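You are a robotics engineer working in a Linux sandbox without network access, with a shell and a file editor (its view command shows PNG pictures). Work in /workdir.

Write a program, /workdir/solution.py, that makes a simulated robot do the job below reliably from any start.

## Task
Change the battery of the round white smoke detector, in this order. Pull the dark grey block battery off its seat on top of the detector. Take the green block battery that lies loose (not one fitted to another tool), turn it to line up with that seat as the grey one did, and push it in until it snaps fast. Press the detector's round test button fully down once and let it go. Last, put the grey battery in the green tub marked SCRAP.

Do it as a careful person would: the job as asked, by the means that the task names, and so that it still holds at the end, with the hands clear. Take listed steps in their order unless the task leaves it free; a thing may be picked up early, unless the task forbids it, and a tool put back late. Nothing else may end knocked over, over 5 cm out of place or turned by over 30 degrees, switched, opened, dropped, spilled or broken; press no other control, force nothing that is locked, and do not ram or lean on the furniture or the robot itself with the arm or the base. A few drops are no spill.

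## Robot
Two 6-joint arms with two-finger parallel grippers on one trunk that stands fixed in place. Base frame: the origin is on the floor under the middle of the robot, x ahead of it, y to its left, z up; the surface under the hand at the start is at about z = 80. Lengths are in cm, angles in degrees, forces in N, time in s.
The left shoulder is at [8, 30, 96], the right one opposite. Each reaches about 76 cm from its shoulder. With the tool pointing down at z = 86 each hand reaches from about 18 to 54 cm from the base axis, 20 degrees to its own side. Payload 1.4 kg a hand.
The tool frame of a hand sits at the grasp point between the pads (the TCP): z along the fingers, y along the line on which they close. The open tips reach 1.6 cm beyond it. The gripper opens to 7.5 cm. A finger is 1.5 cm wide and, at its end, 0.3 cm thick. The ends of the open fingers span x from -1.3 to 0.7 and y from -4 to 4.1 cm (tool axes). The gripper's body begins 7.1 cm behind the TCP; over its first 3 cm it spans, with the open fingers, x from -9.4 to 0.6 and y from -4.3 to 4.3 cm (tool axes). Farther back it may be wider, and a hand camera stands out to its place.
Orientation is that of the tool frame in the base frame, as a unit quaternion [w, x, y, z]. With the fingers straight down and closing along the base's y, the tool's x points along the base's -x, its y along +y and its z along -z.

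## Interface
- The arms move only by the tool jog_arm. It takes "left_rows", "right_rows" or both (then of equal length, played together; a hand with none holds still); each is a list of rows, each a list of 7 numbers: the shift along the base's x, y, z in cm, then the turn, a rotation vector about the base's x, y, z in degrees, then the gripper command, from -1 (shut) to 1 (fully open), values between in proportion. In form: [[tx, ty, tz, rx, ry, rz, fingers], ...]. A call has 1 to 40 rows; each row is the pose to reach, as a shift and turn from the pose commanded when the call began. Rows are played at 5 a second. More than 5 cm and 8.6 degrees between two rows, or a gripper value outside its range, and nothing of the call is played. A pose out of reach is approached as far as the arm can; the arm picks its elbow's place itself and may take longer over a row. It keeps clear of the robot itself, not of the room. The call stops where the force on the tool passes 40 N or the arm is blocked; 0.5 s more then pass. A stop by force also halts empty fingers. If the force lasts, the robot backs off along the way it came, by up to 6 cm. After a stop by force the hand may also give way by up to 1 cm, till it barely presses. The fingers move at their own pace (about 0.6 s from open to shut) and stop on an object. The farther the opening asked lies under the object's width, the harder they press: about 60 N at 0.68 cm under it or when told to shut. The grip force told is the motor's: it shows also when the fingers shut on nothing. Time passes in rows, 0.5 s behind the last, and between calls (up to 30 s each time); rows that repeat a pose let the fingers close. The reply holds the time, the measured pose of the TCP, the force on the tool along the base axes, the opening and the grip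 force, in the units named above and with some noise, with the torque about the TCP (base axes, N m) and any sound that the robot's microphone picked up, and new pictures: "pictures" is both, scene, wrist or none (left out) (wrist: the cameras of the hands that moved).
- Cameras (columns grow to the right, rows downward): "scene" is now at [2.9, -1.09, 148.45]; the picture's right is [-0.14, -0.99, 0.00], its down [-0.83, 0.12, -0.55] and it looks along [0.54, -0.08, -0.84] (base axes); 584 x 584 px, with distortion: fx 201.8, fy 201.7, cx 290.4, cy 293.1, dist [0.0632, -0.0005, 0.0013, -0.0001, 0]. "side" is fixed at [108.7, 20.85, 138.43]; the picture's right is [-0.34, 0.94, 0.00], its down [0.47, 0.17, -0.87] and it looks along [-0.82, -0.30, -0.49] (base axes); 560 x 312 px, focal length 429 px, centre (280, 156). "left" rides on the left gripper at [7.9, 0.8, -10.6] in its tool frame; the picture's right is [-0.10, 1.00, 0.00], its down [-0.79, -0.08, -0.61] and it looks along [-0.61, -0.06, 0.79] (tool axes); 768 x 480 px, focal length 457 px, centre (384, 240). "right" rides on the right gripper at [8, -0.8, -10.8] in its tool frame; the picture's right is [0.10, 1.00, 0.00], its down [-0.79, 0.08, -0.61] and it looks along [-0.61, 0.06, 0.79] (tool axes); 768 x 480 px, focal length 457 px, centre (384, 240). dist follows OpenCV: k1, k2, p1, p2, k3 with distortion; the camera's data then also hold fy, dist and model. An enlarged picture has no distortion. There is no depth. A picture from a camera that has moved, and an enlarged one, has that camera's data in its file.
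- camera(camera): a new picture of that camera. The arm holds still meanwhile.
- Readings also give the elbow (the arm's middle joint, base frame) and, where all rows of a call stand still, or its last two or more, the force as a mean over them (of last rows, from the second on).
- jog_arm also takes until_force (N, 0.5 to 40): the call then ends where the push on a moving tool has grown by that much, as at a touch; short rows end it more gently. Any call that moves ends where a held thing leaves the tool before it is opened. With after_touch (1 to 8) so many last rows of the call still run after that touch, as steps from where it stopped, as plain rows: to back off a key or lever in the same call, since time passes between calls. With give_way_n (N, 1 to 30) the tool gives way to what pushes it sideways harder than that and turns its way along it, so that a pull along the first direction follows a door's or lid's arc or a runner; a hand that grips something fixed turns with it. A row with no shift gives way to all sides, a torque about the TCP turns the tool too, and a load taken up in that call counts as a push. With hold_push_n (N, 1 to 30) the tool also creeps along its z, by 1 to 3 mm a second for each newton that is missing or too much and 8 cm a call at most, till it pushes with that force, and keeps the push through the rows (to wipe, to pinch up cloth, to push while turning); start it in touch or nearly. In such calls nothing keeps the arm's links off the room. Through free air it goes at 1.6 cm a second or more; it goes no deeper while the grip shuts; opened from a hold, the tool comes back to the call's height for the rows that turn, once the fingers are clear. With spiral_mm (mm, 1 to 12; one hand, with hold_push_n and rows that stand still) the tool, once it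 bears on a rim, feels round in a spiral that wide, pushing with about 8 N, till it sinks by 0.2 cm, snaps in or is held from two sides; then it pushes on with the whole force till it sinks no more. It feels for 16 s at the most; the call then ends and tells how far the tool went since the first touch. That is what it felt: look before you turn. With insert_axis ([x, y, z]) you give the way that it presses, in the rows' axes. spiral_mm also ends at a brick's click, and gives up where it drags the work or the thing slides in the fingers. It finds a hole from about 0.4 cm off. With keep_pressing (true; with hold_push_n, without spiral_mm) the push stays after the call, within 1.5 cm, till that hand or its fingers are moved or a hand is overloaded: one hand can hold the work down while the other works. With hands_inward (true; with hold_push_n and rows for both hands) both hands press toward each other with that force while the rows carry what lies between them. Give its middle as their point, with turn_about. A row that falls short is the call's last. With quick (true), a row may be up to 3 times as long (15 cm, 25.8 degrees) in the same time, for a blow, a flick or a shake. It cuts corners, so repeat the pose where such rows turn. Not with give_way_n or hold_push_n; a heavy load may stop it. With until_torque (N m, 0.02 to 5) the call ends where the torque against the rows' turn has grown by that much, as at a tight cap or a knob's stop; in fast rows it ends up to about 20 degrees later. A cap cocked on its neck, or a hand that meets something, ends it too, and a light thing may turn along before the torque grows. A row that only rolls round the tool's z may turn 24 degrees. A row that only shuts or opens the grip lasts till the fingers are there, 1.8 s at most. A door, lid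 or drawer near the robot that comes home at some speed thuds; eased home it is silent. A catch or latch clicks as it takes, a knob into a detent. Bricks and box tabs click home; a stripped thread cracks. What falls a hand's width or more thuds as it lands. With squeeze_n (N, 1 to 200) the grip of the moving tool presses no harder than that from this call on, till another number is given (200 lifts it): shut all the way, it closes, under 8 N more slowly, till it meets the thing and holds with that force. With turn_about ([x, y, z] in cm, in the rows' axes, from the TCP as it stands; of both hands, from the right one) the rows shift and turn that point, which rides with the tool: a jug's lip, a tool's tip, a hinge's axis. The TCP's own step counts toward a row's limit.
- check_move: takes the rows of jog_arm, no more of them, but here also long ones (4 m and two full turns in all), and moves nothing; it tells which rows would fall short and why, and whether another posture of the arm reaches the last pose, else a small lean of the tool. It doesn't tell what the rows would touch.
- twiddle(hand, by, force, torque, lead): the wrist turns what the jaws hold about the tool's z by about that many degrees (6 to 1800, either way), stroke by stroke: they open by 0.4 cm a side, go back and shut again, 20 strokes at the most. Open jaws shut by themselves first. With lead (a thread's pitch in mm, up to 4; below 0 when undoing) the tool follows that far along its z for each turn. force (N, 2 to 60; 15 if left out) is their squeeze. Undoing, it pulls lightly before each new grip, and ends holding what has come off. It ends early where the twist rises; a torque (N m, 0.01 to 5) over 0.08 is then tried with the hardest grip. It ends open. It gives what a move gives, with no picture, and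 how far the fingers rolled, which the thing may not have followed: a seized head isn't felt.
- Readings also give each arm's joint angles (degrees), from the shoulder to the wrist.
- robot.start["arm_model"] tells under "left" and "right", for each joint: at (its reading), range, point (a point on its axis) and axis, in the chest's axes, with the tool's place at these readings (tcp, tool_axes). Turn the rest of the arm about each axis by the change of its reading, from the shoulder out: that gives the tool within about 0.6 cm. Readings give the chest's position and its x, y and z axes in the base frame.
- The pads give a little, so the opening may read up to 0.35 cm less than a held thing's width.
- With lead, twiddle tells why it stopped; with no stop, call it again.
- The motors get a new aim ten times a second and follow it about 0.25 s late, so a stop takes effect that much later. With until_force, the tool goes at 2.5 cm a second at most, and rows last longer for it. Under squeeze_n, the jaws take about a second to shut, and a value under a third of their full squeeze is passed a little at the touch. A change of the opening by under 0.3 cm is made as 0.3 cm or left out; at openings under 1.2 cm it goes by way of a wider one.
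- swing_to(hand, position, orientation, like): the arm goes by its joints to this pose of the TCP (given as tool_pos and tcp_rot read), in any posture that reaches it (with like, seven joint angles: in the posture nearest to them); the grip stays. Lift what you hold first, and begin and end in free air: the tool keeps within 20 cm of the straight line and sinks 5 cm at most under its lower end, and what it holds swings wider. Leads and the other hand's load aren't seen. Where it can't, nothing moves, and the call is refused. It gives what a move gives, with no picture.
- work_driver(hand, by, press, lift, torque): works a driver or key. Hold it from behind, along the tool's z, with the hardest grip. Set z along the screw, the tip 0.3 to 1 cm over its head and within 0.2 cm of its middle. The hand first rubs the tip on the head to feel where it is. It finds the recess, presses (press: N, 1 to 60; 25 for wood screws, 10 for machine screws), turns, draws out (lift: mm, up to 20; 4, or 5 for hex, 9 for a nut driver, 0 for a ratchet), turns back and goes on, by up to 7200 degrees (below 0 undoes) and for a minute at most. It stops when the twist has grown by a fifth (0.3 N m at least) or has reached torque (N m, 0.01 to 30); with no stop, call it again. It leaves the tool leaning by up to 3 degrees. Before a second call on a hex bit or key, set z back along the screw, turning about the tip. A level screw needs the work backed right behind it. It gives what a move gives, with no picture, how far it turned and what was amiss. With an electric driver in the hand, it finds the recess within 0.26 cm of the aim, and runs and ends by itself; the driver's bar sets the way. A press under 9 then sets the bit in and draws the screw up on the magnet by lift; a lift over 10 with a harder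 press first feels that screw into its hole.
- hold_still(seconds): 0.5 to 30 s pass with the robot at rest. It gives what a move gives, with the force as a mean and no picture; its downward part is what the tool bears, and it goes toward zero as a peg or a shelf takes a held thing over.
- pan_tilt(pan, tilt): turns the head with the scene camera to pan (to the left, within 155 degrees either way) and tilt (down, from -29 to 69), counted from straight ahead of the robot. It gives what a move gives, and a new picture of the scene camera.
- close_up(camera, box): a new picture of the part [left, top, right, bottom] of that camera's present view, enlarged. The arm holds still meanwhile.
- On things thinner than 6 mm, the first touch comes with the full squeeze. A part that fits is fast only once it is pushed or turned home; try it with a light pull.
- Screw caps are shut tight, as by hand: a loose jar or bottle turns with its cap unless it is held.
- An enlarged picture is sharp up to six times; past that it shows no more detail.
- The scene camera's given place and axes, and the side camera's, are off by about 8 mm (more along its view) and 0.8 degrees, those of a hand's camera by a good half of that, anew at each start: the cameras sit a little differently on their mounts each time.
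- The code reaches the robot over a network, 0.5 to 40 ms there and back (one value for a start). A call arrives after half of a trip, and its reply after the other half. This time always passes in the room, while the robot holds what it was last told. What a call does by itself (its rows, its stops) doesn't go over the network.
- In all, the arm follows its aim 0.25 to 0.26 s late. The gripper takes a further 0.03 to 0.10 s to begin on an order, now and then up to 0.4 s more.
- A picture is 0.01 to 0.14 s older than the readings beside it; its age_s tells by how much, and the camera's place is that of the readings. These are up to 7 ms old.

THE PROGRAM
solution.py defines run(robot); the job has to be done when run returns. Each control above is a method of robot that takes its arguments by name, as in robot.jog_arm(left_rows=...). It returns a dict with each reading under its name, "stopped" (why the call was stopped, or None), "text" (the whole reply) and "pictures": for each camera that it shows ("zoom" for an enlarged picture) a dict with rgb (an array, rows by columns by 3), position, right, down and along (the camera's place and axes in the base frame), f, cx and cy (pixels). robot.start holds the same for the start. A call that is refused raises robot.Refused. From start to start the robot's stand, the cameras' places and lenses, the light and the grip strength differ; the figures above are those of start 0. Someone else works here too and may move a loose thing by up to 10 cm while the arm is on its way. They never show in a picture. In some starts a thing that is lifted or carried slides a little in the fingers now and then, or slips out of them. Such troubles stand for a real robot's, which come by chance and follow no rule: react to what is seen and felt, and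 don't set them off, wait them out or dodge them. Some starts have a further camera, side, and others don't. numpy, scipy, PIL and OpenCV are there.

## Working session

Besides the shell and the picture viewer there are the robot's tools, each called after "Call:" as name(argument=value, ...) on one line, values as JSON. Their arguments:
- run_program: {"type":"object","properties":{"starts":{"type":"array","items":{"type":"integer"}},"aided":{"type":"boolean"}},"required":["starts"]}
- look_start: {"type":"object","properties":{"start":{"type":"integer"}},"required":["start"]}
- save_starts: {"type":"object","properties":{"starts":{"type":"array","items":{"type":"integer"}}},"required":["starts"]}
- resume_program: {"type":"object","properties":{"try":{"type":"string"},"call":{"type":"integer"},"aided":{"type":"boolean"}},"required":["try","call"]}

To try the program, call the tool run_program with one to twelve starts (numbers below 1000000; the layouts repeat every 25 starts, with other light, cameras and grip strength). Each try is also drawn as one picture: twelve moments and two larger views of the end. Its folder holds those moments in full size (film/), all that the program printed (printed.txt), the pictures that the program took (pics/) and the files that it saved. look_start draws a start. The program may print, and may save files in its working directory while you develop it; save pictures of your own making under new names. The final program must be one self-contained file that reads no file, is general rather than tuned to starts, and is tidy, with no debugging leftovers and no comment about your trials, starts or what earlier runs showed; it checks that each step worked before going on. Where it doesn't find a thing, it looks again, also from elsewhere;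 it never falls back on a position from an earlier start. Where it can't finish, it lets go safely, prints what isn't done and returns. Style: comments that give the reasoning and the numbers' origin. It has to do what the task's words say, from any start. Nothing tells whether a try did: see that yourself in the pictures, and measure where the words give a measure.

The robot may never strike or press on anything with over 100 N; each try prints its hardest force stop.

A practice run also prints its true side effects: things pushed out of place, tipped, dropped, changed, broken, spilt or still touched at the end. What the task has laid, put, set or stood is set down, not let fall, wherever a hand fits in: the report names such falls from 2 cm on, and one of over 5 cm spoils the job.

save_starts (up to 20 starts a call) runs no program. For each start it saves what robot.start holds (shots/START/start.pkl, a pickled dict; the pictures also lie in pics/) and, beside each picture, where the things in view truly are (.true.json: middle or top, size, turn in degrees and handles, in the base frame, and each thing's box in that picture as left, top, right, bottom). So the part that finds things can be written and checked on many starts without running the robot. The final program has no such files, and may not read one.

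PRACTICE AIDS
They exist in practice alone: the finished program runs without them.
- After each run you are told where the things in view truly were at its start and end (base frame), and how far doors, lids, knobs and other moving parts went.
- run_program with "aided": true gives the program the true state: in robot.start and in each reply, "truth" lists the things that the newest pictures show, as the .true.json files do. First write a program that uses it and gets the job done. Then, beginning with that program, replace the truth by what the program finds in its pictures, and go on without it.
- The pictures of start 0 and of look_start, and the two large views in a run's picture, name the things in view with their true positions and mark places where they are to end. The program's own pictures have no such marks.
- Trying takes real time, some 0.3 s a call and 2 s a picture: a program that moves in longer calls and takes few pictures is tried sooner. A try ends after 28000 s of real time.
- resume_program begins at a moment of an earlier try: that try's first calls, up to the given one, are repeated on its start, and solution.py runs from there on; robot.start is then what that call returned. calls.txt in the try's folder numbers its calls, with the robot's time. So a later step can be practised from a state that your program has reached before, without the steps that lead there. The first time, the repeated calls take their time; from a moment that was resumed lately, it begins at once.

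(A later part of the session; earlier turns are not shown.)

Call:
run_program(starts=[98,99,100,101,102,103,104,105,106,107,108,109])

```text
start 98: the program ran to its end; ended at 228 s after 169 calls; force stops 0; side effects: none; picture: runs/065_start98/film.png
truly, at the start (base frame, cm): smoke detector middle [50.0, 5.0, 81.5], turned 0.0 degrees; smoke detector test button middle [50.0, 2.8, 83.4], slid to -0.0 (shut 0.0, open 0.4); grey block battery middle [50.0, 7.0, 83.9], turned 0.0 degrees; green offcut tub middle [52.0, -23.0, 83.5], turned -90.0 degrees; pipe offcut middle [49.2, -26.0, 81.1], turned -81.0 degrees; pipe offcut middle [52.2, -25.9, 81.1], turned -63.0 degrees; pipe offcut middle [49.2, -19.0, 81.1], turned -90.0 degrees; green block battery middle [50.0, 18.0, 80.8], turned 0.0 degrees; pipe offcut middle [52.2, -18.9, 81.1], turned -72.0 degrees; pipe offcut middle [55.2, -18.9, 81.1], turned -54.0 degrees; fixing batten middle [68.0, 32.0, 82.2], turned -90.0 degrees; skirting sample middle [67.5, -21.0, 85.9], turned -90.0 degrees; oak moulding middle [67.0, -44.0, 84.0], turned -90.0 degrees; proud nail middle [68.0, 7.0, 87.3], slid to 0.0 (shut 0.0, open 1.6); stud offcut middle [68.0, 7.0, 83.1], turned -90.0 degrees; claw hammer middle [80.8, 26.3, 81.6], turned -90.0 degrees
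truly, at the end (base frame, cm): smoke detector middle [50.1, 5.0, 81.5], turned -1.0 degrees; smoke detector test button middle [50.1, 2.8, 83.4], slid to -0.0 (shut 0.0, open 0.4); grey block battery middle [55.3, -23.5, 81.2], turned 0.0 degrees; green offcut tub middle [52.0, -23.0, 83.5], turned -90.0 degrees; pipe offcut middle [49.2, -26.0, 81.2], turned -81.0 degrees; pipe offcut middle [52.2, -25.9, 81.2], turned -63.0 degrees; pipe offcut middle [49.2, -19.0, 81.2], turned -90.0 degrees; pipe offcut middle [52.2, -18.9, 81.2], turned -72.0 degrees; pipe offcut middle [55.9, -18.1, 81.2], turned -53.0 degrees; oak moulding middle [67.0, -44.0, 84.0], turned -90.0 degrees; fixing batten middle [68.0, 32.0, 82.2], turned -90.0 degrees; green block battery middle [50.1, 7.0, 83.9], turned -1.0 degrees; sunk screw head middle [68.0, 22.0, 84.4], turned to -0.0 degrees (shut 0.0, open 360.0); skirting sample middle [67.5, -21.0, 85.9], turned -90.0 degrees
truly, parts that move: smoke detector test button slides from 0 (shut) to 4 (open) mm: -0 at the start, -0 to 4 on the way, -0 at the end; proud nail slides from 0 (shut) to 16 (open) mm: 0 at the start, 0 to 0 on the way, 0 at the end; fluted dowel slides from 0 (shut) to 25 (open) mm: 0 at the start, 0 to 0 on the way, 0 at the end; left screw head turns from 0 (shut) to 360 (open) degrees: -0 at the start, -0 to -0 on the way, -0 at the end; middle screw head turns from 0 (shut) to 360 (open) degrees: -0 at the start, -0 to -0 on the way, -0 at the end; sunk screw head turns from 0 (shut) to 360 (open) degrees: -0 at the start, -0 to -0 on the way, -0 at the end; left screw slides from 0 (shut) to 22 (open) mm: -0 at the start, -0 to -0 on the way, -0 at the end; middle screw slides from 0 (shut) to 22 (open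) mm: -0 at the start, -0 to -0 on the way, -0 at the end
setback: there is no room to lay the grey battery aside
done: pull off the grey battery
done: snap in the green battery
done: press the test button
done: put the grey battery in the tub

start 99: the program ran to its end; ended at 169 s after 122 calls; force stops 0; side effects: none; picture: runs/065_start99/film.png
truly, at the start (base frame, cm): smoke detector middle [50.0, 0.0, 81.5], turned 0.0 degrees; smoke detector test button middle [50.0, -2.2, 83.4], slid to -0.0 (shut 0.0, open 0.4); grey block battery middle [50.0, 2.0, 83.9], turned 0.0 degrees; green offcut tub middle [52.0, -28.0, 83.5], turned -90.0 degrees; pipe offcut middle [49.2, -31.0, 81.1], turned -81.0 degrees; pipe offcut middle [49.2, -24.0, 81.1], turned -90.0 degrees; pipe offcut middle [52.2, -30.9, 81.1], turned -63.0 degrees; pipe offcut middle [52.2, -23.9, 81.1], turned -72.0 degrees; pipe offcut middle [55.2, -23.9, 81.1], turned -54.0 degrees; green block battery middle [50.0, 13.0, 80.8], turned 0.0 degrees; fixing batten middle [68.0, 27.0, 82.2], turned -90.0 degrees; skirting sample middle [67.5, -26.0, 85.9], turned -90.0 degrees; oak moulding middle [67.0, -49.0, 84.0], turned -90.0 degrees; stud offcut middle [68.0, 2.0, 83.1], turned -90.0 degrees; fluted dowel middle [81.0, -30.0, 85.2], slid to 0.0 (shut 0.0, open 2.5); claw hammer middle [80.8, 21.3, 81.6], turned -90.0 degrees
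truly, at the end (base frame, cm): smoke detector middle [50.0, 0.2, 81.5], turned 0.0 degrees; smoke detector test button middle [49.9, -2.0, 83.4], slid to -0.0 (shut 0.0, open 0.4); grey block battery middle [54.9, -28.2, 81.2], turned 0.0 degrees; green offcut tub middle [52.0, -28.0, 83.5], turned -90.0 degrees; pipe offcut middle [49.2, -31.0, 81.1], turned -81.0 degrees; pipe offcut middle [52.2, -30.9, 81.1], turned -63.0 degrees; pipe offcut middle [49.2, -24.0, 81.1], turned -90.0 degrees; pipe offcut middle [52.2, -23.9, 81.1], turned -72.0 degrees; pipe offcut middle [55.7, -23.3, 81.2], turned -50.0 degrees; oak moulding middle [67.0, -49.0, 84.0], turned -90.0 degrees; fixing batten middle [68.0, 27.0, 82.2], turned -90.0 degrees; green block battery middle [50.0, 2.2, 83.9], turned -1.0 degrees; skirting sample middle [67.5, -26.0, 85.9], turned -90.0 degrees; sunk screw head middle [68.0, 17.0, 84.4], turned to -0.0 degrees (shut 0.0, open 360.0)
truly, parts that move: smoke detector test button slides from 0 (shut) to 4 (open) mm: -0 at the start, -0 to 4 on the way, -0 at the end; fluted dowel slides from 0 (shut) to 25 (open) mm: 0 at the start, 0 to 0 on the way, 0 at the end; left screw head turns from 0 (shut) to 360 (open) degrees: -0 at the start, -0 to -0 on the way, -0 at the end; middle screw head turns from 0 (shut) to 360 (open) degrees: -0 at the start, -0 to -0 on the way, -0 at the end; sunk screw head turns from 0 (shut) to 360 (open) degrees: -0 at the start, -0 to -0 on the way, -0 at the end; middle screw slides from 0 (shut) to 22 (open) mm: -0 at the start, -0 to -0 on the way, -0 at the end; proud nail slides from 0 (shut) to 16 (open) mm: 0 at the start, 0 to 0 on the way, 0 at the end; left screw slides from 0 (shut) to 22 (open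) mm: -0 at the start, -0 to -0 on the way, -0 at the end
done: pull off the grey battery
done: snap in the green battery
done: press the test button
done: put the grey battery in the tub

start 100: the program ran to its end; ended at 158 s after 115 calls; force stops 0; side effects: none; picture: runs/065_start100/film.png
truly, at the start (base frame, cm): smoke detector middle [50.0, 10.0, 81.5], turned 0.0 degrees; smoke detector test button middle [50.0, 7.8, 83.4], slid to -0.0 (shut 0.0, open 0.4); grey block battery middle [50.0, 12.0, 83.9], turned 0.0 degrees; green offcut tub middle [52.0, -18.0, 83.5], turned -90.0 degrees; green block battery middle [50.0, 23.0, 80.8], turned 0.0 degrees; pipe offcut middle [49.2, -21.0, 81.1], turned -81.0 degrees; pipe offcut middle [52.2, -20.9, 81.1], turned -63.0 degrees; pipe offcut middle [49.2, -14.0, 81.1], turned -90.0 degrees; pipe offcut middle [52.2, -13.9, 81.1], turned -72.0 degrees; pipe offcut middle [55.2, -13.9, 81.1], turned -54.0 degrees; oak moulding middle [67.0, -39.0, 84.0], turned -90.0 degrees; fixing batten middle [68.0, 37.0, 82.2], turned -90.0 degrees; skirting sample middle [67.5, -16.0, 85.9], turned -90.0 degrees; stud offcut middle [68.0, 12.0, 83.1], turned -90.0 degrees; claw hammer middle [80.8, 31.3, 81.6], turned -90.0 degrees; glue gun trigger middle [74.1, -55.4, 88.5], slid to -0.0 (shut 0.0, open 1.2)
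truly, at the end (base frame, cm): smoke detector middle [49.9, 10.1, 81.5], turned 0.0 degrees; smoke detector test button middle [50.0, 7.9, 83.4], slid to -0.0 (shut 0.0, open 0.4); grey block battery middle [55.1, -18.4, 81.2], turned 0.0 degrees; green offcut tub middle [52.0, -18.0, 83.5], turned -90.0 degrees; pipe offcut middle [49.2, -21.0, 81.1], turned -81.0 degrees; pipe offcut middle [52.2, -20.9, 81.1], turned -63.0 degrees; pipe offcut middle [49.2, -14.0, 81.1], turned -90.0 degrees; pipe offcut middle [52.2, -13.9, 81.1], turned -72.0 degrees; green block battery middle [49.9, 12.1, 83.9], turned 0.0 degrees; pipe offcut middle [55.2, -13.9, 81.1], turned -54.0 degrees; oak moulding middle [67.0, -39.0, 84.0], turned -90.0 degrees; fixing batten middle [68.0, 37.0, 82.2], turned -90.0 degrees; sunk screw head middle [68.0, 27.0, 84.4], turned to -0.0 degrees (shut 0.0, open 360.0)
truly, parts that move: smoke detector test button slides from 0 (shut) to 4 (open) mm: -0 at the start, -0 to 4 on the way, -0 at the end; glue gun trigger slides from 0 (shut) to 12 (open) mm: -0 at the start, -0 to -0 on the way, -0 at the end; fluted dowel slides from 0 (shut) to 25 (open) mm: 0 at the start, 0 to 0 on the way, 0 at the end; middle screw head turns from 0 (shut) to 360 (open) degrees: -0 at the start, -0 to -0 on the way, -0 at the end; left screw head turns from 0 (shut) to 360 (open) degrees: -0 at the start, -0 to -0 on the way, -0 at the end; sunk screw head turns from 0 (shut) to 360 (open) degrees: -0 at the start, -0 to -0 on the way, -0 at the end; middle screw slides from 0 (shut) to 22 (open) mm: -0 at the start, -0 to -0 on the way, -0 at the end; left screw slides from 0 (shut) to 22 (open) mm: -0 at the start, -0 to -0 on the way, -0 at the end
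done: pull off the grey battery
done: snap in the green battery
done: press the test button
done: put the grey battery in the tub

start 101: the program ran to its end; ended at 164 s after 118 calls; force stops 0; side effects: none; picture: runs/065_start101/film.png
truly, at the start (base frame, cm): smoke detector middle [50.0, 0.0, 81.5], turned 0.0 degrees; smoke detector test button middle [50.0, -2.2, 83.4], slid to -0.0 (shut 0.0, open 0.4); grey block battery middle [50.0, 2.0, 83.9], turned 0.0 degrees; green offcut tub middle [52.0, -28.0, 83.5], turned -90.0 degrees; pipe offcut middle [49.2, -31.0, 81.1], turned -81.0 degrees; pipe offcut middle [49.2, -24.0, 81.1], turned -90.0 degrees; pipe offcut middle [52.2, -30.9, 81.1], turned -63.0 degrees; pipe offcut middle [52.2, -23.9, 81.1], turned -72.0 degrees; pipe offcut middle [55.2, -23.9, 81.1], turned -54.0 degrees; green block battery middle [50.0, 13.0, 80.8], turned 0.0 degrees; fixing batten middle [68.0, 27.0, 82.2], turned -90.0 degrees; skirting sample middle [67.5, -26.0, 85.9], turned -90.0 degrees; oak moulding middle [67.0, -49.0, 84.0], turned -90.0 degrees; stud offcut middle [68.0, 2.0, 83.1], turned -90.0 degrees; claw hammer middle [80.8, 21.3, 81.6], turned -90.0 degrees; dowel joint block middle [81.0, -30.0, 82.0], turned -90.0 degrees
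truly, at the end (base frame, cm): smoke detector middle [49.9, 0.0, 81.5], turned 0.0 degrees; smoke detector test button middle [49.9, -2.2, 83.4], slid to -0.0 (shut 0.0, open 0.4); grey block battery middle [55.2, -28.2, 81.2], turned 0.0 degrees; green offcut tub middle [52.0, -28.0, 83.5], turned -90.0 degrees; pipe offcut middle [49.2, -31.0, 81.2], turned -81.0 degrees; pipe offcut middle [52.2, -30.9, 81.2], turned -63.0 degrees; pipe offcut middle [49.2, -24.0, 81.2], turned -90.0 degrees; pipe offcut middle [52.2, -23.9, 81.2], turned -72.0 degrees; pipe offcut middle [55.2, -23.4, 81.1], turned -52.0 degrees; oak moulding middle [67.0, -49.0, 84.0], turned -90.0 degrees; fixing batten middle [68.0, 27.0, 82.2], turned -90.0 degrees; skirting sample middle [67.5, -26.0, 85.9], turned -90.0 degrees; green block battery middle [49.9, 2.0, 83.9], turned -1.0 degrees
truly, parts that move: smoke detector test button slides from 0 (shut) to 4 (open) mm: -0 at the start, -0 to 4 on the way, -0 at the end; left screw head turns from 0 (shut) to 360 (open) degrees: -0 at the start, -0 to -0 on the way, -0 at the end; middle screw head turns from 0 (shut) to 360 (open) degrees: -0 at the start, -0 to -0 on the way, -0 at the end; sunk screw head turns from 0 (shut) to 360 (open) degrees: -0 at the start, -0 to -0 on the way, -0 at the end; middle screw slides from 0 (shut) to 22 (open) mm: -0 at the start, -0 to -0 on the way, -0 at the end; proud nail slides from 0 (shut) to 16 (open) mm: 0 at the start, 0 to 0 on the way, 0 at the end; left screw slides from 0 (shut) to 22 (open) mm: -0 at the start, -0 to -0 on the way, -0 at the end
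done: pull off the grey battery
done: snap in the green battery
done: press the test button
done: put the grey battery in the tub

start 102: the program ran to its end; ended at 161 s after 124 calls; force stops 0; side effects: none; picture: runs/065_start102/film.png
truly, at the start (base frame, cm): smoke detector middle [45.0, 5.0, 81.5], turned 0.0 degrees; smoke detector test button middle [45.0, 2.8, 83.4], slid to -0.0 (shut 0.0, open 0.4); grey block battery middle [45.0, 7.0, 83.9], turned 0.0 degrees; green offcut tub middle [47.0, -23.0, 83.5], turned -90.0 degrees; green block battery middle [45.0, 18.0, 80.8], turned 0.0 degrees; pipe offcut middle [44.2, -26.0, 81.1], turned -81.0 degrees; pipe offcut middle [47.2, -25.9, 81.1], turned -63.0 degrees; pipe offcut middle [44.2, -19.0, 81.1], turned -90.0 degrees; pipe offcut middle [47.2, -18.9, 81.1], turned -72.0 degrees; pipe offcut middle [50.2, -18.9, 81.1], turned -54.0 degrees; fixing batten middle [63.0, 32.0, 82.2], turned -90.0 degrees; sunk screw head middle [63.0, 22.0, 84.4], turned to -0.0 degrees (shut 0.0, open 360.0); stud offcut middle [63.0, 7.0, 83.1], turned -90.0 degrees; skirting sample middle [62.5, -21.0, 85.9], turned -90.0 degrees; oak moulding middle [62.0, -44.0, 84.0], turned -90.0 degrees; claw hammer middle [75.8, 26.3, 81.6], turned -90.0 degrees
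truly, at the end (base frame, cm): smoke detector middle [45.0, 5.1, 81.5], turned 0.0 degrees; smoke detector test button middle [45.0, 2.9, 83.4], slid to -0.0 (shut 0.0, open 0.4); grey block battery middle [50.2, -23.5, 81.2], turned 0.0 degrees; green offcut tub middle [47.0, -23.0, 83.5], turned -90.0 degrees; pipe offcut middle [44.2, -26.0, 81.2], turned -81.0 degrees; pipe offcut middle [47.2, -25.9, 81.2], turned -63.0 degrees; pipe offcut middle [44.2, -19.0, 81.2], turned -90.0 degrees; pipe offcut middle [47.2, -18.9, 81.2], turned -72.0 degrees; oak moulding middle [62.0, -44.0, 84.0], turned -90.0 degrees; pipe offcut middle [50.9, -17.8, 81.2], turned -52.0 degrees; fixing batten middle [63.0, 32.0, 82.2], turned -90.0 degrees; sunk screw head middle [63.0, 22.0, 84.4], turned to -0.0 degrees (shut 0.0, open 360.0); green block battery middle [45.0, 7.1, 83.9], turned 0.0 degrees; skirting sample middle [62.5, -21.0, 85.9], turned -90.0 degrees; glue gun trigger middle [69.1, -60.4, 88.5], slid to -0.0 (shut 0.0, open 1.2); glue gun switch middle [70.0, -62.0, 94.9], turned to -8.0 degrees (shut -8.0, open 8.0)
truly, parts that move: smoke detector test button slides from 0 (shut) to 4 (open) mm: -0 at the start, -0 to 4 on the way, -0 at the end; sunk screw head turns from 0 (shut) to 360 (open) degrees: -0 at the start, -0 to -0 on the way, -0 at the end; glue gun trigger slides from 0 (shut) to 12 (open) mm: -0 at the start, -0 to -0 on the way, -0 at the end; glue gun switch turns from -8 (shut) to 8 (open) degrees: -8 at the start, -8 to -8 on the way, -8 at the end; left screw head turns from 0 (shut) to 360 (open) degrees: -0 at the start, -0 to -0 on the way, -0 at the end; middle screw head turns from 0 (shut) to 360 (open) degrees: -0 at the start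, -0 to -0 on the way, -0 at the end; middle screw slides from 0 (shut) to 22 (open) mm: -0 at the start, -0 to -0 on the way, -0 at the end; proud nail slides from 0 (shut) to 16 (open) mm: 0 at the start, 0 to 0 on the way, 0 at the end
done: pull off the grey battery
done: snap in the green battery
done: press the test button
done: put the grey battery in the tub

start 103: the program ran to its end; ended at 158 s after 118 calls; force stops 0; side effects: none; picture: runs/065_start103/film.png
truly, at the start (base frame, cm): smoke detector middle [50.0, 5.0, 81.5], turned 0.0 degrees; smoke detector test button middle [50.0, 2.8, 83.4], slid to -0.0 (shut 0.0, open 0.4); grey block battery middle [50.0, 7.0, 83.9], turned 0.0 degrees; green offcut tub middle [52.0, -23.0, 83.5], turned -90.0 degrees; pipe offcut middle [49.2, -26.0, 81.1], turned -81.0 degrees; pipe offcut middle [52.2, -25.9, 81.1], turned -63.0 degrees; pipe offcut middle [49.2, -19.0, 81.1], turned -90.0 degrees; green block battery middle [50.0, 18.0, 80.8], turned 0.0 degrees; pipe offcut middle [52.2, -18.9, 81.1], turned -72.0 degrees; pipe offcut middle [55.2, -18.9, 81.1], turned -54.0 degrees; fixing batten middle [68.0, 32.0, 82.2], turned -90.0 degrees; skirting sample middle [67.5, -21.0, 85.9], turned -90.0 degrees; oak moulding middle [67.0, -44.0, 84.0], turned -90.0 degrees; stud offcut middle [68.0, 7.0, 83.1], turned -90.0 degrees; claw hammer middle [80.8, 26.3, 81.6], turned -90.0 degrees; dowel joint block middle [81.0, -25.0, 82.0], turned -90.0 degrees
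truly, at the end (base frame, cm): smoke detector middle [50.1, 5.0, 81.5], turned 0.0 degrees; smoke detector test button middle [50.0, 2.8, 83.4], slid to -0.0 (shut 0.0, open 0.4); grey block battery middle [55.0, -23.4, 81.2], turned 0.0 degrees; green offcut tub middle [52.0, -23.0, 83.5], turned -90.0 degrees; pipe offcut middle [49.2, -26.0, 81.1], turned -81.0 degrees; pipe offcut middle [52.2, -25.9, 81.1], turned -63.0 degrees; pipe offcut middle [49.2, -19.0, 81.1], turned -90.0 degrees; pipe offcut middle [52.2, -18.9, 81.1], turned -72.0 degrees; pipe offcut middle [55.2, -18.8, 81.1], turned -52.0 degrees; oak moulding middle [67.0, -44.0, 84.0], turned -90.0 degrees; fixing batten middle [68.0, 32.0, 82.2], turned -90.0 degrees; green block battery middle [50.1, 7.0, 83.9], turned 0.0 degrees; sunk screw head middle [68.0, 22.0, 84.4], turned to -0.0 degrees (shut 0.0, open 360.0); skirting sample middle [67.5, -21.0, 85.9], turned -90.0 degrees
truly, parts that move: smoke detector test button slides from 0 (shut) to 4 (open) mm: -0 at the start, -0 to 4 on the way, -0 at the end; left screw head turns from 0 (shut) to 360 (open) degrees: -0 at the start, -0 to -0 on the way, -0 at the end; middle screw head turns from 0 (shut) to 360 (open) degrees: -0 at the start, -0 to -0 on the way, -0 at the end; sunk screw head turns from 0 (shut) to 360 (open) degrees: -0 at the start, -0 to -0 on the way, -0 at the end; left screw slides from 0 (shut) to 22 (open) mm: -0 at the start, -0 to -0 on the way, -0 at the end; middle screw slides from 0 (shut) to 22 (open) mm: -0 at the start, -0 to -0 on the way, -0 at the end; proud nail slides from 0 (shut) to 16 (open) mm: 0 at the start, 0 to 0 on the way, 0 at the end
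done: pull off the grey battery
done: snap in the green battery
done: press the test button
done: put the grey battery in the tub

start 104: the program ran to its end; ended at 171 s after 126 calls; force stops 0; side effects: none; picture: runs/065_start104/film.png
truly, at the start (base frame, cm): smoke detector middle [50.0, 10.0, 81.5], turned 0.0 degrees; smoke detector test button middle [50.0, 7.8, 83.4], slid to -0.0 (shut 0.0, open 0.4); grey block battery middle [50.0, 12.0, 83.9], turned 0.0 degrees; green offcut tub middle [52.0, -18.0, 83.5], turned -90.0 degrees; green block battery middle [50.0, 23.0, 80.8], turned 0.0 degrees; pipe offcut middle [49.2, -21.0, 81.1], turned -81.0 degrees; pipe offcut middle [52.2, -20.9, 81.1], turned -63.0 degrees; pipe offcut middle [49.2, -14.0, 81.1], turned -90.0 degrees; pipe offcut middle [52.2, -13.9, 81.1], turned -72.0 degrees; pipe offcut middle [55.2, -13.9, 81.1], turned -54.0 degrees; oak moulding middle [67.0, -39.0, 84.0], turned -90.0 degrees; fixing batten middle [68.0, 37.0, 82.2], turned -90.0 degrees; skirting sample middle [67.5, -16.0, 85.9], turned -90.0 degrees; proud nail middle [68.0, 12.0, 87.3], slid to 0.0 (shut 0.0, open 1.6); stud offcut middle [68.0, 12.0, 83.1], turned -90.0 degrees; claw hammer middle [80.8, 31.3, 81.6], turned -90.0 degrees
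truly, at the end (base frame, cm): smoke detector middle [50.4, 10.3, 81.5], turned -1.0 degrees; smoke detector test button middle [50.3, 8.1, 83.4], slid to -0.0 (shut 0.0, open 0.4); grey block battery middle [55.3, -18.0, 81.2], turned -1.0 degrees; green offcut tub middle [52.0, -18.0, 83.5], turned -90.0 degrees; pipe offcut middle [49.2, -21.0, 81.2], turned -81.0 degrees; green block battery middle [50.4, 12.3, 83.9], turned -1.0 degrees; pipe offcut middle [52.2, -20.9, 81.2], turned -63.0 degrees; oak moulding middle [67.0, -39.0, 84.0], turned -90.0 degrees; pipe offcut middle [49.2, -14.0, 81.2], turned -90.0 degrees; fixing batten middle [68.0, 37.0, 82.2], turned -90.0 degrees; sunk screw head middle [68.0, 27.0, 84.4], turned to -0.0 degrees (shut 0.0, open 360.0); pipe offcut middle [52.2, -13.9, 81.2], turned -72.0 degrees; pipe offcut middle [55.1, -13.4, 81.1], turned -51.0 degrees; glue gun switch middle [75.0, -57.0, 94.9], turned to -8.0 degrees (shut -8.0, open 8.0); glue gun trigger middle [74.1, -55.4, 88.5], slid to -0.0 (shut 0.0, open 1.2)
truly, parts that move: smoke detector test button slides from 0 (shut) to 4 (open) mm: -0 at the start, -0 to 4 on the way, -0 at the end; proud nail slides from 0 (shut) to 16 (open) mm: 0 at the start, 0 to 0 on the way, 0 at the end; fluted dowel slides from 0 (shut) to 25 (open) mm: 0 at the start, 0 to 0 on the way, 0 at the end; glue gun switch turns from -8 (shut) to 8 (open) degrees: -8 at the start, -8 to -8 on the way, -8 at the end; middle screw head turns from 0 (shut) to 360 (open) degrees: -0 at the start, -0 to -0 on the way, -0 at the end; left screw head turns from 0 (shut) to 360 (open) degrees: -0 at the start, -0 to -0 on the way, -0 at the end; sunk screw head turns from 0 (shut) to 360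 (open) degrees: -0 at the start, -0 to -0 on the way, -0 at the end; middle screw slides from 0 (shut) to 22 (open) mm: -0 at the start, -0 to -0 on the way, -0 at the end
done: pull off the grey battery
done: snap in the green battery
done: press the test button
done: put the grey battery in the tub

start 105: the program ran to its end; ended at 184 s after 132 calls; force stops 0; side effects: none; picture: runs/065_start105/film.png
truly, at the start (base frame, cm): smoke detector middle [50.0, 0.0, 81.5], turned 0.0 degrees; smoke detector test button middle [50.0, -2.2, 83.4], slid to -0.0 (shut 0.0, open 0.4); grey block battery middle [50.0, 2.0, 83.9], turned 0.0 degrees; green offcut tub middle [52.0, -28.0, 83.5], turned -90.0 degrees; pipe offcut middle [49.2, -31.0, 81.1], turned -81.0 degrees; pipe offcut middle [49.2, -24.0, 81.1], turned -90.0 degrees; pipe offcut middle [52.2, -30.9, 81.1], turned -63.0 degrees; pipe offcut middle [52.2, -23.9, 81.1], turned -72.0 degrees; pipe offcut middle [55.2, -23.9, 81.1], turned -54.0 degrees; green block battery middle [50.0, 13.0, 80.8], turned 0.0 degrees; left screw head middle [68.0, 37.0, 86.6], turned to -0.0 degrees (shut 0.0, open 360.0); fixing batten middle [68.0, 27.0, 82.2], turned -90.0 degrees; skirting sample middle [67.5, -26.0, 85.9], turned -90.0 degrees; oak moulding middle [67.0, -49.0, 84.0], turned -90.0 degrees; proud nail middle [68.0, 2.0, 87.3], slid to 0.0 (shut 0.0, open 1.6); stud offcut middle [68.0, 2.0, 83.1], turned -90.0 degrees
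truly, at the end (base frame, cm): smoke detector middle [50.1, 0.1, 81.5], turned 0.0 degrees; smoke detector test button middle [50.1, -2.1, 83.4], slid to -0.0 (shut 0.0, open 0.4); grey block battery middle [55.3, -28.3, 81.2], turned 0.0 degrees; green offcut tub middle [52.0, -28.0, 83.5], turned -90.0 degrees; pipe offcut middle [49.2, -31.0, 81.2], turned -81.0 degrees; pipe offcut middle [52.2, -30.9, 81.2], turned -63.0 degrees; pipe offcut middle [49.2, -24.0, 81.2], turned -90.0 degrees; pipe offcut middle [52.2, -23.9, 81.2], turned -72.0 degrees; pipe offcut middle [55.2, -23.7, 81.1], turned -52.0 degrees; left screw head middle [68.0, 37.0, 86.6], turned to -0.0 degrees (shut 0.0, open 360.0); oak moulding middle [67.0, -49.0, 84.0], turned -90.0 degrees; fixing batten middle [68.0, 27.0, 82.2], turned -90.0 degrees; skirting sample middle [67.5, -26.0, 85.9], turned -90.0 degrees
truly, parts that move: smoke detector test button slides from 0 (shut) to 4 (open) mm: -0 at the start, -0 to 4 on the way, -0 at the end; left screw head turns from 0 (shut) to 360 (open) degrees: -0 at the start, -0 to -0 on the way, -0 at the end; proud nail slides from 0 (shut) to 16 (open) mm: 0 at the start, 0 to 0 on the way, 0 at the end; fluted dowel slides from 0 (shut) to 25 (open) mm: 0 at the start, 0 to 0 on the way, 0 at the end; middle screw head turns from 0 (shut) to 360 (open) degrees: -0 at the start, -0 to -0 on the way, -0 at the end; sunk screw head turns from 0 (shut) to 360 (open) degrees: -0 at the start, -0 to -0 on the way, -0 at the end; middle screw slides from 0 (shut) to 22 (open) mm: -0 at the start, -0 to -0 on the way, -0 at the end; left screw slides from 0 (shut) to 22 (open) mm: -0 at the start, -0 to -0 on the way, -0 at the end
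done: pull off the grey battery
done: snap in the green battery
done: press the test button
done: put the grey battery in the tub

start 106: the program ran to its end; ended at 156 s after 122 calls; force stops 0; side effects: none; picture: runs/065_start106/film.png
truly, at the start (base frame, cm): smoke detector middle [45.0, 5.0, 81.5], turned 0.0 degrees; smoke detector test button middle [45.0, 2.8, 83.4], slid to -0.0 (shut 0.0, open 0.4); grey block battery middle [45.0, 7.0, 83.9], turned 0.0 degrees; green offcut tub middle [47.0, -23.0, 83.5], turned -90.0 degrees; green block battery middle [45.0, 18.0, 80.8], turned 0.0 degrees; pipe offcut middle [44.2, -26.0, 81.1], turned -81.0 degrees; pipe offcut middle [47.2, -25.9, 81.1], turned -63.0 degrees; pipe offcut middle [44.2, -19.0, 81.1], turned -90.0 degrees; pipe offcut middle [47.2, -18.9, 81.1], turned -72.0 degrees; pipe offcut middle [50.2, -18.9, 81.1], turned -54.0 degrees; fixing batten middle [63.0, 32.0, 82.2], turned -90.0 degrees; stud offcut middle [63.0, 7.0, 83.1], turned -90.0 degrees; skirting sample middle [62.5, -21.0, 85.9], turned -90.0 degrees; oak moulding middle [62.0, -44.0, 84.0], turned -90.0 degrees; claw hammer middle [75.8, 26.3, 81.6], turned -90.0 degrees; drill driver chuck middle [78.7, 41.0, 100.7], turned to -0.0 degrees (shut 0.0, open 360.0)
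truly, at the end (base frame, cm): smoke detector middle [45.1, 5.1, 81.5], turned 0.0 degrees; smoke detector test button middle [45.1, 2.9, 83.4], slid to -0.0 (shut 0.0, open 0.4); grey block battery middle [49.9, -22.9, 81.2], turned 1.0 degrees; green offcut tub middle [47.1, -22.5, 83.5], turned -90.0 degrees; pipe offcut middle [44.2, -25.5, 81.2], turned -81.0 degrees; pipe offcut middle [47.2, -25.5, 81.2], turned -63.0 degrees; pipe offcut middle [44.2, -18.5, 81.2], turned -90.0 degrees; pipe offcut middle [47.2, -18.5, 81.2], turned -72.0 degrees; pipe offcut middle [50.1, -18.4, 81.2], turned -54.0 degrees; oak moulding middle [62.0, -44.0, 84.0], turned -90.0 degrees; fixing batten middle [63.0, 32.0, 82.2], turned -90.0 degrees; green block battery middle [45.1, 7.1, 83.9], turned -1.0 degrees; sunk screw head middle [63.0, 22.0, 84.4], turned to -0.0 degrees (shut 0.0, open 360.0); skirting sample middle [62.5, -21.0, 85.9], turned -90.0 degrees; glue gun trigger middle [69.1, -60.4, 88.5], slid to -0.0 (shut 0.0, open 1.2); glue gun switch middle [70.0, -62.0, 94.9], turned to -8.0 degrees (shut -8.0, open 8.0)
truly, parts that move: smoke detector test button slides from 0 (shut) to 4 (open) mm: -0 at the start, -0 to 4 on the way, -0 at the end; drill driver chuck turns from 0 (shut) to 360 (open) degrees: -0 at the start, -0 to -0 on the way, -0 at the end; glue gun trigger slides from 0 (shut) to 12 (open) mm: -0 at the start, -0 to -0 on the way, -0 at the end; glue gun switch turns from -8 (shut) to 8 (open) degrees: -8 at the start, -8 to -8 on the way, -8 at the end; left screw head turns from 0 (shut) to 360 (open) degrees: -0 at the start, -0 to -0 on the way, -0 at the end; middle screw head turns from 0 (shut) to 360 (open) degrees: -0 at the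 start, -0 to -0 on the way, -0 at the end; sunk screw head turns from 0 (shut) to 360 (open) degrees: -0 at the start, -0 to -0 on the way, -0 at the end; middle screw slides from 0 (shut) to 22 (open) mm: -0 at the start, -0 to -0 on the way, -0 at the end
done: pull off the grey battery
done: snap in the green battery
done: press the test button
done: put the grey battery in the tub

start 107: the program ran to its end; ended at 174 s after 132 calls; force stops 0; side effects: none; picture: runs/065_start107/film.png
truly, at the start (base frame, cm): smoke detector middle [50.0, 5.0, 81.5], turned 0.0 degrees; smoke detector test button middle [50.0, 2.8, 83.4], slid to -0.0 (shut 0.0, open 0.4); grey block battery middle [50.0, 7.0, 83.9], turned 0.0 degrees; green offcut tub middle [52.0, -23.0, 83.5], turned -90.0 degrees; pipe offcut middle [49.2, -26.0, 81.1], turned -81.0 degrees; pipe offcut middle [52.2, -25.9, 81.1], turned -63.0 degrees; pipe offcut middle [49.2, -19.0, 81.1], turned -90.0 degrees; green block battery middle [50.0, 18.0, 80.8], turned 0.0 degrees; pipe offcut middle [52.2, -18.9, 81.1], turned -72.0 degrees; pipe offcut middle [55.2, -18.9, 81.1], turned -54.0 degrees; fixing batten middle [68.0, 32.0, 82.2], turned -90.0 degrees; skirting sample middle [67.5, -21.0, 85.9], turned -90.0 degrees; oak moulding middle [67.0, -44.0, 84.0], turned -90.0 degrees; stud offcut middle [68.0, 7.0, 83.1], turned -90.0 degrees; claw hammer middle [80.8, 26.3, 81.6], turned -90.0 degrees; dowel joint block middle [81.0, -25.0, 82.0], turned -90.0 degrees
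truly, at the end (base frame, cm): smoke detector middle [50.3, 5.2, 81.5], turned -1.0 degrees; smoke detector test button middle [50.2, 3.0, 83.4], slid to -0.0 (shut 0.0, open 0.4); grey block battery middle [55.2, -23.3, 81.2], turned 0.0 degrees; green offcut tub middle [52.0, -23.0, 83.5], turned -90.0 degrees; pipe offcut middle [49.2, -26.0, 81.2], turned -81.0 degrees; pipe offcut middle [52.2, -25.9, 81.2], turned -63.0 degrees; pipe offcut middle [49.2, -19.0, 81.2], turned -90.0 degrees; pipe offcut middle [52.2, -18.9, 81.2], turned -72.0 degrees; pipe offcut middle [55.2, -18.6, 81.1], turned -53.0 degrees; oak moulding middle [67.0, -44.0, 84.0], turned -90.0 degrees; green block battery middle [50.3, 7.2, 83.9], turned 0.0 degrees; fixing batten middle [68.0, 32.0, 82.2], turned -90.0 degrees; sunk screw head middle [68.0, 22.0, 84.4], turned to -0.0 degrees (shut 0.0, open 360.0); skirting sample middle [67.5, -21.0, 85.9], turned -90.0 degrees; glue gun trigger middle [74.1, -60.4, 88.5], slid to -0.0 (shut 0.0, open 1.2); glue gun switch middle [75.0, -62.0, 94.9], turned to -8.0 degrees (shut -8.0, open 8.0)
truly, parts that move: smoke detector test button slides from 0 (shut) to 4 (open) mm: -0 at the start, -0 to 4 on the way, -0 at the end; left screw head turns from 0 (shut) to 360 (open) degrees: -0 at the start, -0 to -0 on the way, -0 at the end; middle screw head turns from 0 (shut) to 360 (open) degrees: -0 at the start, -0 to -0 on the way, -0 at the end; sunk screw head turns from 0 (shut) to 360 (open) degrees: -0 at the start, -0 to -0 on the way, -0 at the end; middle screw slides from 0 (shut) to 22 (open) mm: -0 at the start, -0 to -0 on the way, -0 at the end; proud nail slides from 0 (shut) to 16 (open) mm: 0 at the start, 0 to 0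 on the way, 0 at the end; left screw slides from 0 (shut) to 22 (open) mm: -0 at the start, -0 to -0 on the way, -0 at the end; glue gun switch turns from -8 (shut) to 8 (open) degrees: -8 at the start, -8 to -8 on the way, -8 at the end
done: pull off the grey battery
done: snap in the green battery
done: press the test button
done: put the grey battery in the tub

start 108: the program ran to its end; ended at 159 s after 123 calls; force stops 0; side effects: none; picture: runs/065_start108/film.png
truly, at the start (base frame, cm): smoke detector middle [50.0, 10.0, 81.5], turned 0.0 degrees; smoke detector test button middle [50.0, 7.8, 83.4], slid to -0.0 (shut 0.0, open 0.4); grey block battery middle [50.0, 12.0, 83.9], turned 0.0 degrees; green offcut tub middle [52.0, -18.0, 83.5], turned -90.0 degrees; pipe offcut middle [49.2, -21.0, 81.1], turned -81.0 degrees; green block battery middle [50.0, 23.0, 80.8], turned 0.0 degrees; pipe offcut middle [52.2, -20.9, 81.1], turned -63.0 degrees; pipe offcut middle [49.2, -14.0, 81.1], turned -90.0 degrees; pipe offcut middle [52.2, -13.9, 81.1], turned -72.0 degrees; pipe offcut middle [55.2, -13.9, 81.1], turned -54.0 degrees; oak moulding middle [67.0, -39.0, 84.0], turned -90.0 degrees; fixing batten middle [68.0, 37.0, 82.2], turned -90.0 degrees; skirting sample middle [67.5, -16.0, 85.9], turned -90.0 degrees; stud offcut middle [68.0, 12.0, 83.1], turned -90.0 degrees; claw hammer middle [80.8, 31.3, 81.6], turned -90.0 degrees; glue gun trigger middle [74.1, -55.4, 88.5], slid to -0.0 (shut 0.0, open 1.2)
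truly, at the end (base frame, cm): smoke detector middle [50.1, 10.0, 81.5], turned -1.0 degrees; smoke detector test button middle [50.1, 7.8, 83.4], slid to -0.0 (shut 0.0, open 0.4); grey block battery middle [55.2, -18.5, 81.2], turned -1.0 degrees; green offcut tub middle [52.0, -18.0, 83.5], turned -90.0 degrees; pipe offcut middle [49.2, -21.0, 81.1], turned -81.0 degrees; pipe offcut middle [52.2, -20.9, 81.1], turned -63.0 degrees; pipe offcut middle [49.2, -14.0, 81.1], turned -90.0 degrees; pipe offcut middle [52.2, -13.9, 81.1], turned -72.0 degrees; green block battery middle [50.1, 12.0, 83.9], turned -1.0 degrees; pipe offcut middle [55.2, -13.8, 81.1], turned -53.0 degrees; oak moulding middle [67.0, -39.0, 84.0], turned -90.0 degrees; fixing batten middle [68.0, 37.0, 82.2], turned -90.0 degrees; sunk screw head middle [68.0, 27.0, 84.4], turned to -0.0 degrees (shut 0.0, open 360.0)
truly, parts that move: smoke detector test button slides from 0 (shut) to 4 (open) mm: -0 at the start, -0 to 4 on the way, -0 at the end; glue gun trigger slides from 0 (shut) to 12 (open) mm: -0 at the start, -0 to -0 on the way, -0 at the end; fluted dowel slides from 0 (shut) to 25 (open) mm: 0 at the start, 0 to 0 on the way, 0 at the end; middle screw head turns from 0 (shut) to 360 (open) degrees: -0 at the start, -0 to -0 on the way, -0 at the end; left screw head turns from 0 (shut) to 360 (open) degrees: -0 at the start, -0 to -0 on the way, -0 at the end; sunk screw head turns from 0 (shut) to 360 (open) degrees: -0 at the start, -0 to -0 on the way, -0 at the end; middle screw slides from 0 (shut) to 22 (open) mm: -0 at the start, -0 to -0 on the way, -0 at the end; proud nail slides from 0 (shut) to 16 (open) mm: 0 at the start, 0 to 0 on the way, 0 at the end
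done: pull off the grey battery
done: snap in the green battery
done: press the test button
done: put the grey battery in the tub

start 109: the program ran to its end; ended at 175 s after 126 calls; force stops 0; side effects: none; picture: runs/065_start109/film.png
truly, at the start (base frame, cm): smoke detector middle [50.0, 0.0, 81.5], turned 0.0 degrees; smoke detector test button middle [50.0, -2.2, 83.4], slid to -0.0 (shut 0.0, open 0.4); grey block battery middle [50.0, 2.0, 83.9], turned 0.0 degrees; green offcut tub middle [52.0, -28.0, 83.5], turned -90.0 degrees; pipe offcut middle [49.2, -31.0, 81.1], turned -81.0 degrees; pipe offcut middle [49.2, -24.0, 81.1], turned -90.0 degrees; pipe offcut middle [52.2, -30.9, 81.1], turned -63.0 degrees; pipe offcut middle [52.2, -23.9, 81.1], turned -72.0 degrees; pipe offcut middle [55.2, -23.9, 81.1], turned -54.0 degrees; green block battery middle [50.0, 13.0, 80.8], turned 0.0 degrees; fixing batten middle [68.0, 27.0, 82.2], turned -90.0 degrees; skirting sample middle [67.5, -26.0, 85.9], turned -90.0 degrees; oak moulding middle [67.0, -49.0, 84.0], turned -90.0 degrees; stud offcut middle [68.0, 2.0, 83.1], turned -90.0 degrees; dowel joint block middle [81.0, -30.0, 82.0], turned -90.0 degrees; claw hammer middle [80.8, 21.3, 81.6], turned -90.0 degrees
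truly, at the end (base frame, cm): smoke detector middle [49.9, 0.2, 81.5], turned 1.0 degrees; smoke detector test button middle [50.0, -2.0, 83.4], slid to -0.0 (shut 0.0, open 0.4); grey block battery middle [55.2, -28.1, 81.2], turned 0.0 degrees; green offcut tub middle [52.0, -28.0, 83.5], turned -90.0 degrees; pipe offcut middle [49.2, -31.0, 81.2], turned -81.0 degrees; pipe offcut middle [52.2, -30.9, 81.2], turned -63.0 degrees; pipe offcut middle [49.2, -24.0, 81.2], turned -90.0 degrees; pipe offcut middle [52.2, -23.9, 81.2], turned -72.0 degrees; pipe offcut middle [55.1, -23.4, 81.1], turned -52.0 degrees; oak moulding middle [67.0, -49.0, 84.0], turned -90.0 degrees; skirting sample middle [67.5, -26.0, 85.9], turned -90.0 degrees; fixing batten middle [68.0, 27.0, 82.2], turned -90.0 degrees
truly, parts that move: smoke detector test button slides from 0 (shut) to 4 (open) mm: -0 at the start, -0 to 4 on the way, -0 at the end; left screw head turns from 0 (shut) to 360 (open) degrees: -0 at the start, -0 to -0 on the way, -0 at the end; middle screw head turns from 0 (shut) to 360 (open) degrees: -0 at the start, -0 to -0 on the way, -0 at the end; middle screw slides from 0 (shut) to 22 (open) mm: -0 at the start, -0 to -0 on the way, -0 at the end; proud nail slides from 0 (shut) to 16 (open) mm: 0 at the start, 0 to 0 on the way, 0 at the end; sunk screw head turns from 0 (shut) to 360 (open) degrees: -0 at the start, -0 to -0 on the way, -0 at the end; left screw slides from 0 (shut) to 22 (open) mm: -0 at the start, -0 to -0 on the way, -0 at the end
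done: pull off the grey battery
done: snap in the green battery
done: press the test button
done: put the grey battery in the tub
```

View /workdir/runs/065_start98/film.png

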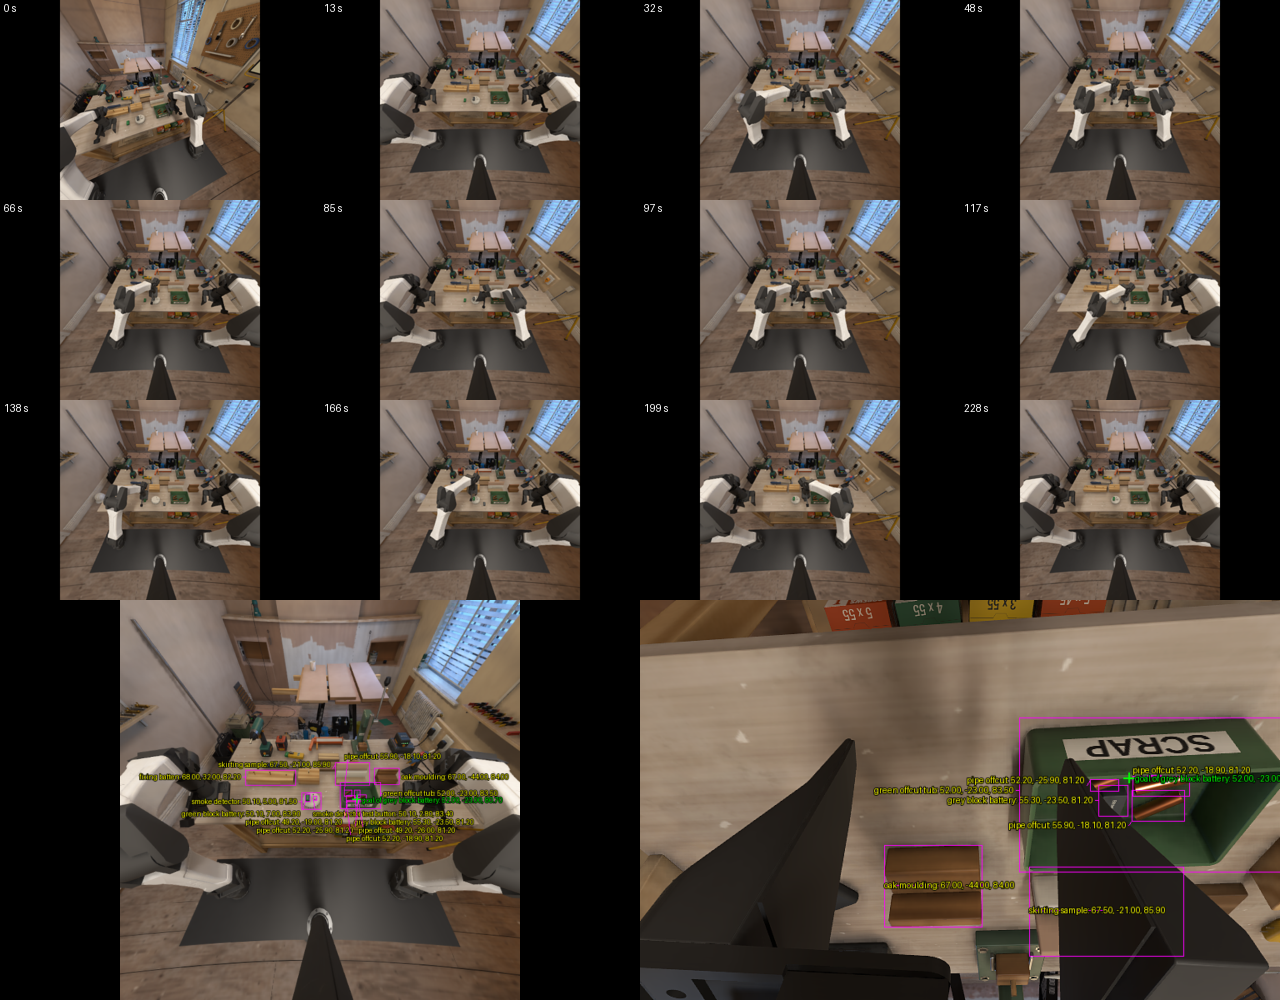

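View /workdir/runs/065_start105/film.png

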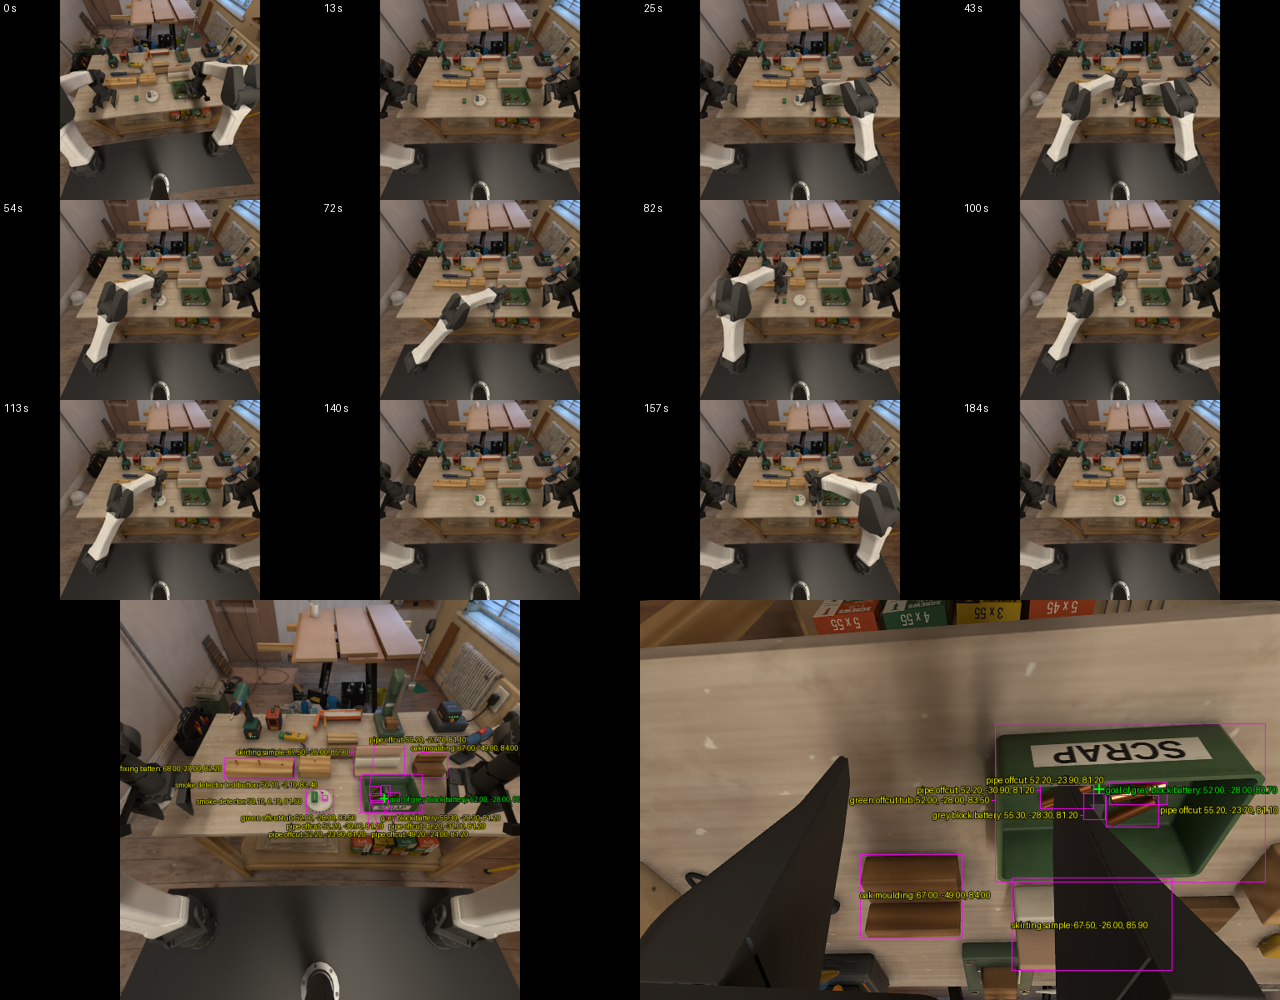

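```bash
cd /workdir; ls runs/065_start98 runs/065_start98/pics | head -80; cut -c1-200 runs/065_start98/calls.txt | sed -n 1,90p
```

```text
runs/065_start98:
calls.txt
film
film.png
pics
printed.txt
solution.py

runs/065_start98/pics:
000_left.json
000_left.png
000_right.json
000_right.png
000_scene.json
000_scene.png
000_side.json
000_side.png
001_scene.json
001_scene.png
007_zoom.json
007_zoom.png
008_zoom.json
008_zoom.png
009_zoom.json
009_zoom.png
010_zoom.json
010_zoom.png
011_zoom.json
011_zoom.png
014_right.json
014_right.png
018_right.json
018_right.png
027_left.json
027_left.png
030_left.json
030_left.png
061_zoom.json
061_zoom.png
062_zoom.json
062_zoom.png
063_zoom.json
063_zoom.png
065_zoom.json
065_zoom.png
066_zoom.json
066_zoom.png
068_right.json
068_right.png
072_right.json
072_right.png
081_left.json
081_left.png
083_left.json
083_left.png
118_left.json
118_left.png
120_left.json
120_left.png
126_zoom.json
126_zoom.png
127_zoom.json
127_zoom.png
129_zoom.json
129_zoom.png
130_zoom.json
130_zoom.png
139_zoom.json
139_zoom.png
140_zoom.json
140_zoom.png
147_left.json
147_left.png
148_left.json
148_left.png
152_left.json
152_left.png
164_right.json
164_right.png
167_right.json
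1 1.5 s pan_tilt
2 2.5 s jog_arm
3 4.5 s jog_arm
4 5.6 s jog_arm
5 7.5 s jog_arm
6 7.6 s close_up
7 8.4 s close_up
8 10.2 s close_up
9 10.5 s close_up
10 13.1 s close_up
11 17.4 s jog_arm
12 17.4 s camera
13 20.7 s jog_arm
14 21.8 s jog_arm
15 21.9 s camera
16 23.6 s jog_arm
17 24.7 s jog_arm
18 25.5 s jog_arm
19 26.2 s jog_arm
20 28.8 s jog_arm
21 32.3 s jog_arm
22 32.3 s camera
23 35.0 s jog_arm
24 36.0 s jog_arm
25 36.0 s camera
26 37.5 s jog_arm
27 39.1 s jog_arm
28 40.4 s jog_arm
29 41.6 s jog_arm
30 42.7 s jog_arm
31 43.9 s jog_arm
32 46.6 s jog_arm
33 48.0 s jog_arm
34 49.1 s jog_arm
35 52.9 s jog_arm
36 54.9 s jog_arm
37 55.8 s jog_arm
38 57.2 s jog_arm
39 57.9 s jog_arm
40 58.7 s jog_arm
41 59.4 s jog_arm
42 60.1 s jog_arm
43 60.9 s jog_arm
44 61.6 s jog_arm
45 62.6 s jog_arm
46 64.2 s jog_arm
47 65.7 s jog_arm
48 66.8 s jog_arm
49 70.6 s jog_arm
50 70.6 s close_up
51 70.6 s close_up
52 71.4 s close_up
53 71.6 s close_up
54 72.1 s close_up
55 76.3 s jog_arm
56 76.3 s camera
57 79.5 s jog_arm
58 80.9 s jog_arm
59 80.9 s camera
60 82.6 s jog_arm
61 83.8 s jog_arm
62 84.5 s jog_arm
63 85.3 s jog_arm
64 87.8 s jog_arm
65 91.2 s jog_arm
66 91.2 s camera
67 93.9 s jog_arm
68 93.9 s camera
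69 95.5 s jog_arm
70 97.0 s jog_arm
71 98.3 s jog_arm
72 99.5 s jog_arm
73 100.6 s jog_arm
74 101.8 s jog_arm
75 104.5 s jog_arm
76 105.9 s jog_arm
77 107.0 s jog_arm
78 110.8 s jog_arm
79 111.8 s jog_arm
80 112.9 s jog_arm
81 114.5 s jog_arm
82 116.6 s jog_arm
83 118.4 s jog_arm
84 119.5 s jog_arm
85 120.3 s jog_arm
86 121.1 s jog_arm
87 121.8 s jog_arm
88 122.6 s jog_arm
89 123.3 s jog_arm
90 124.1 s jog_arm
```

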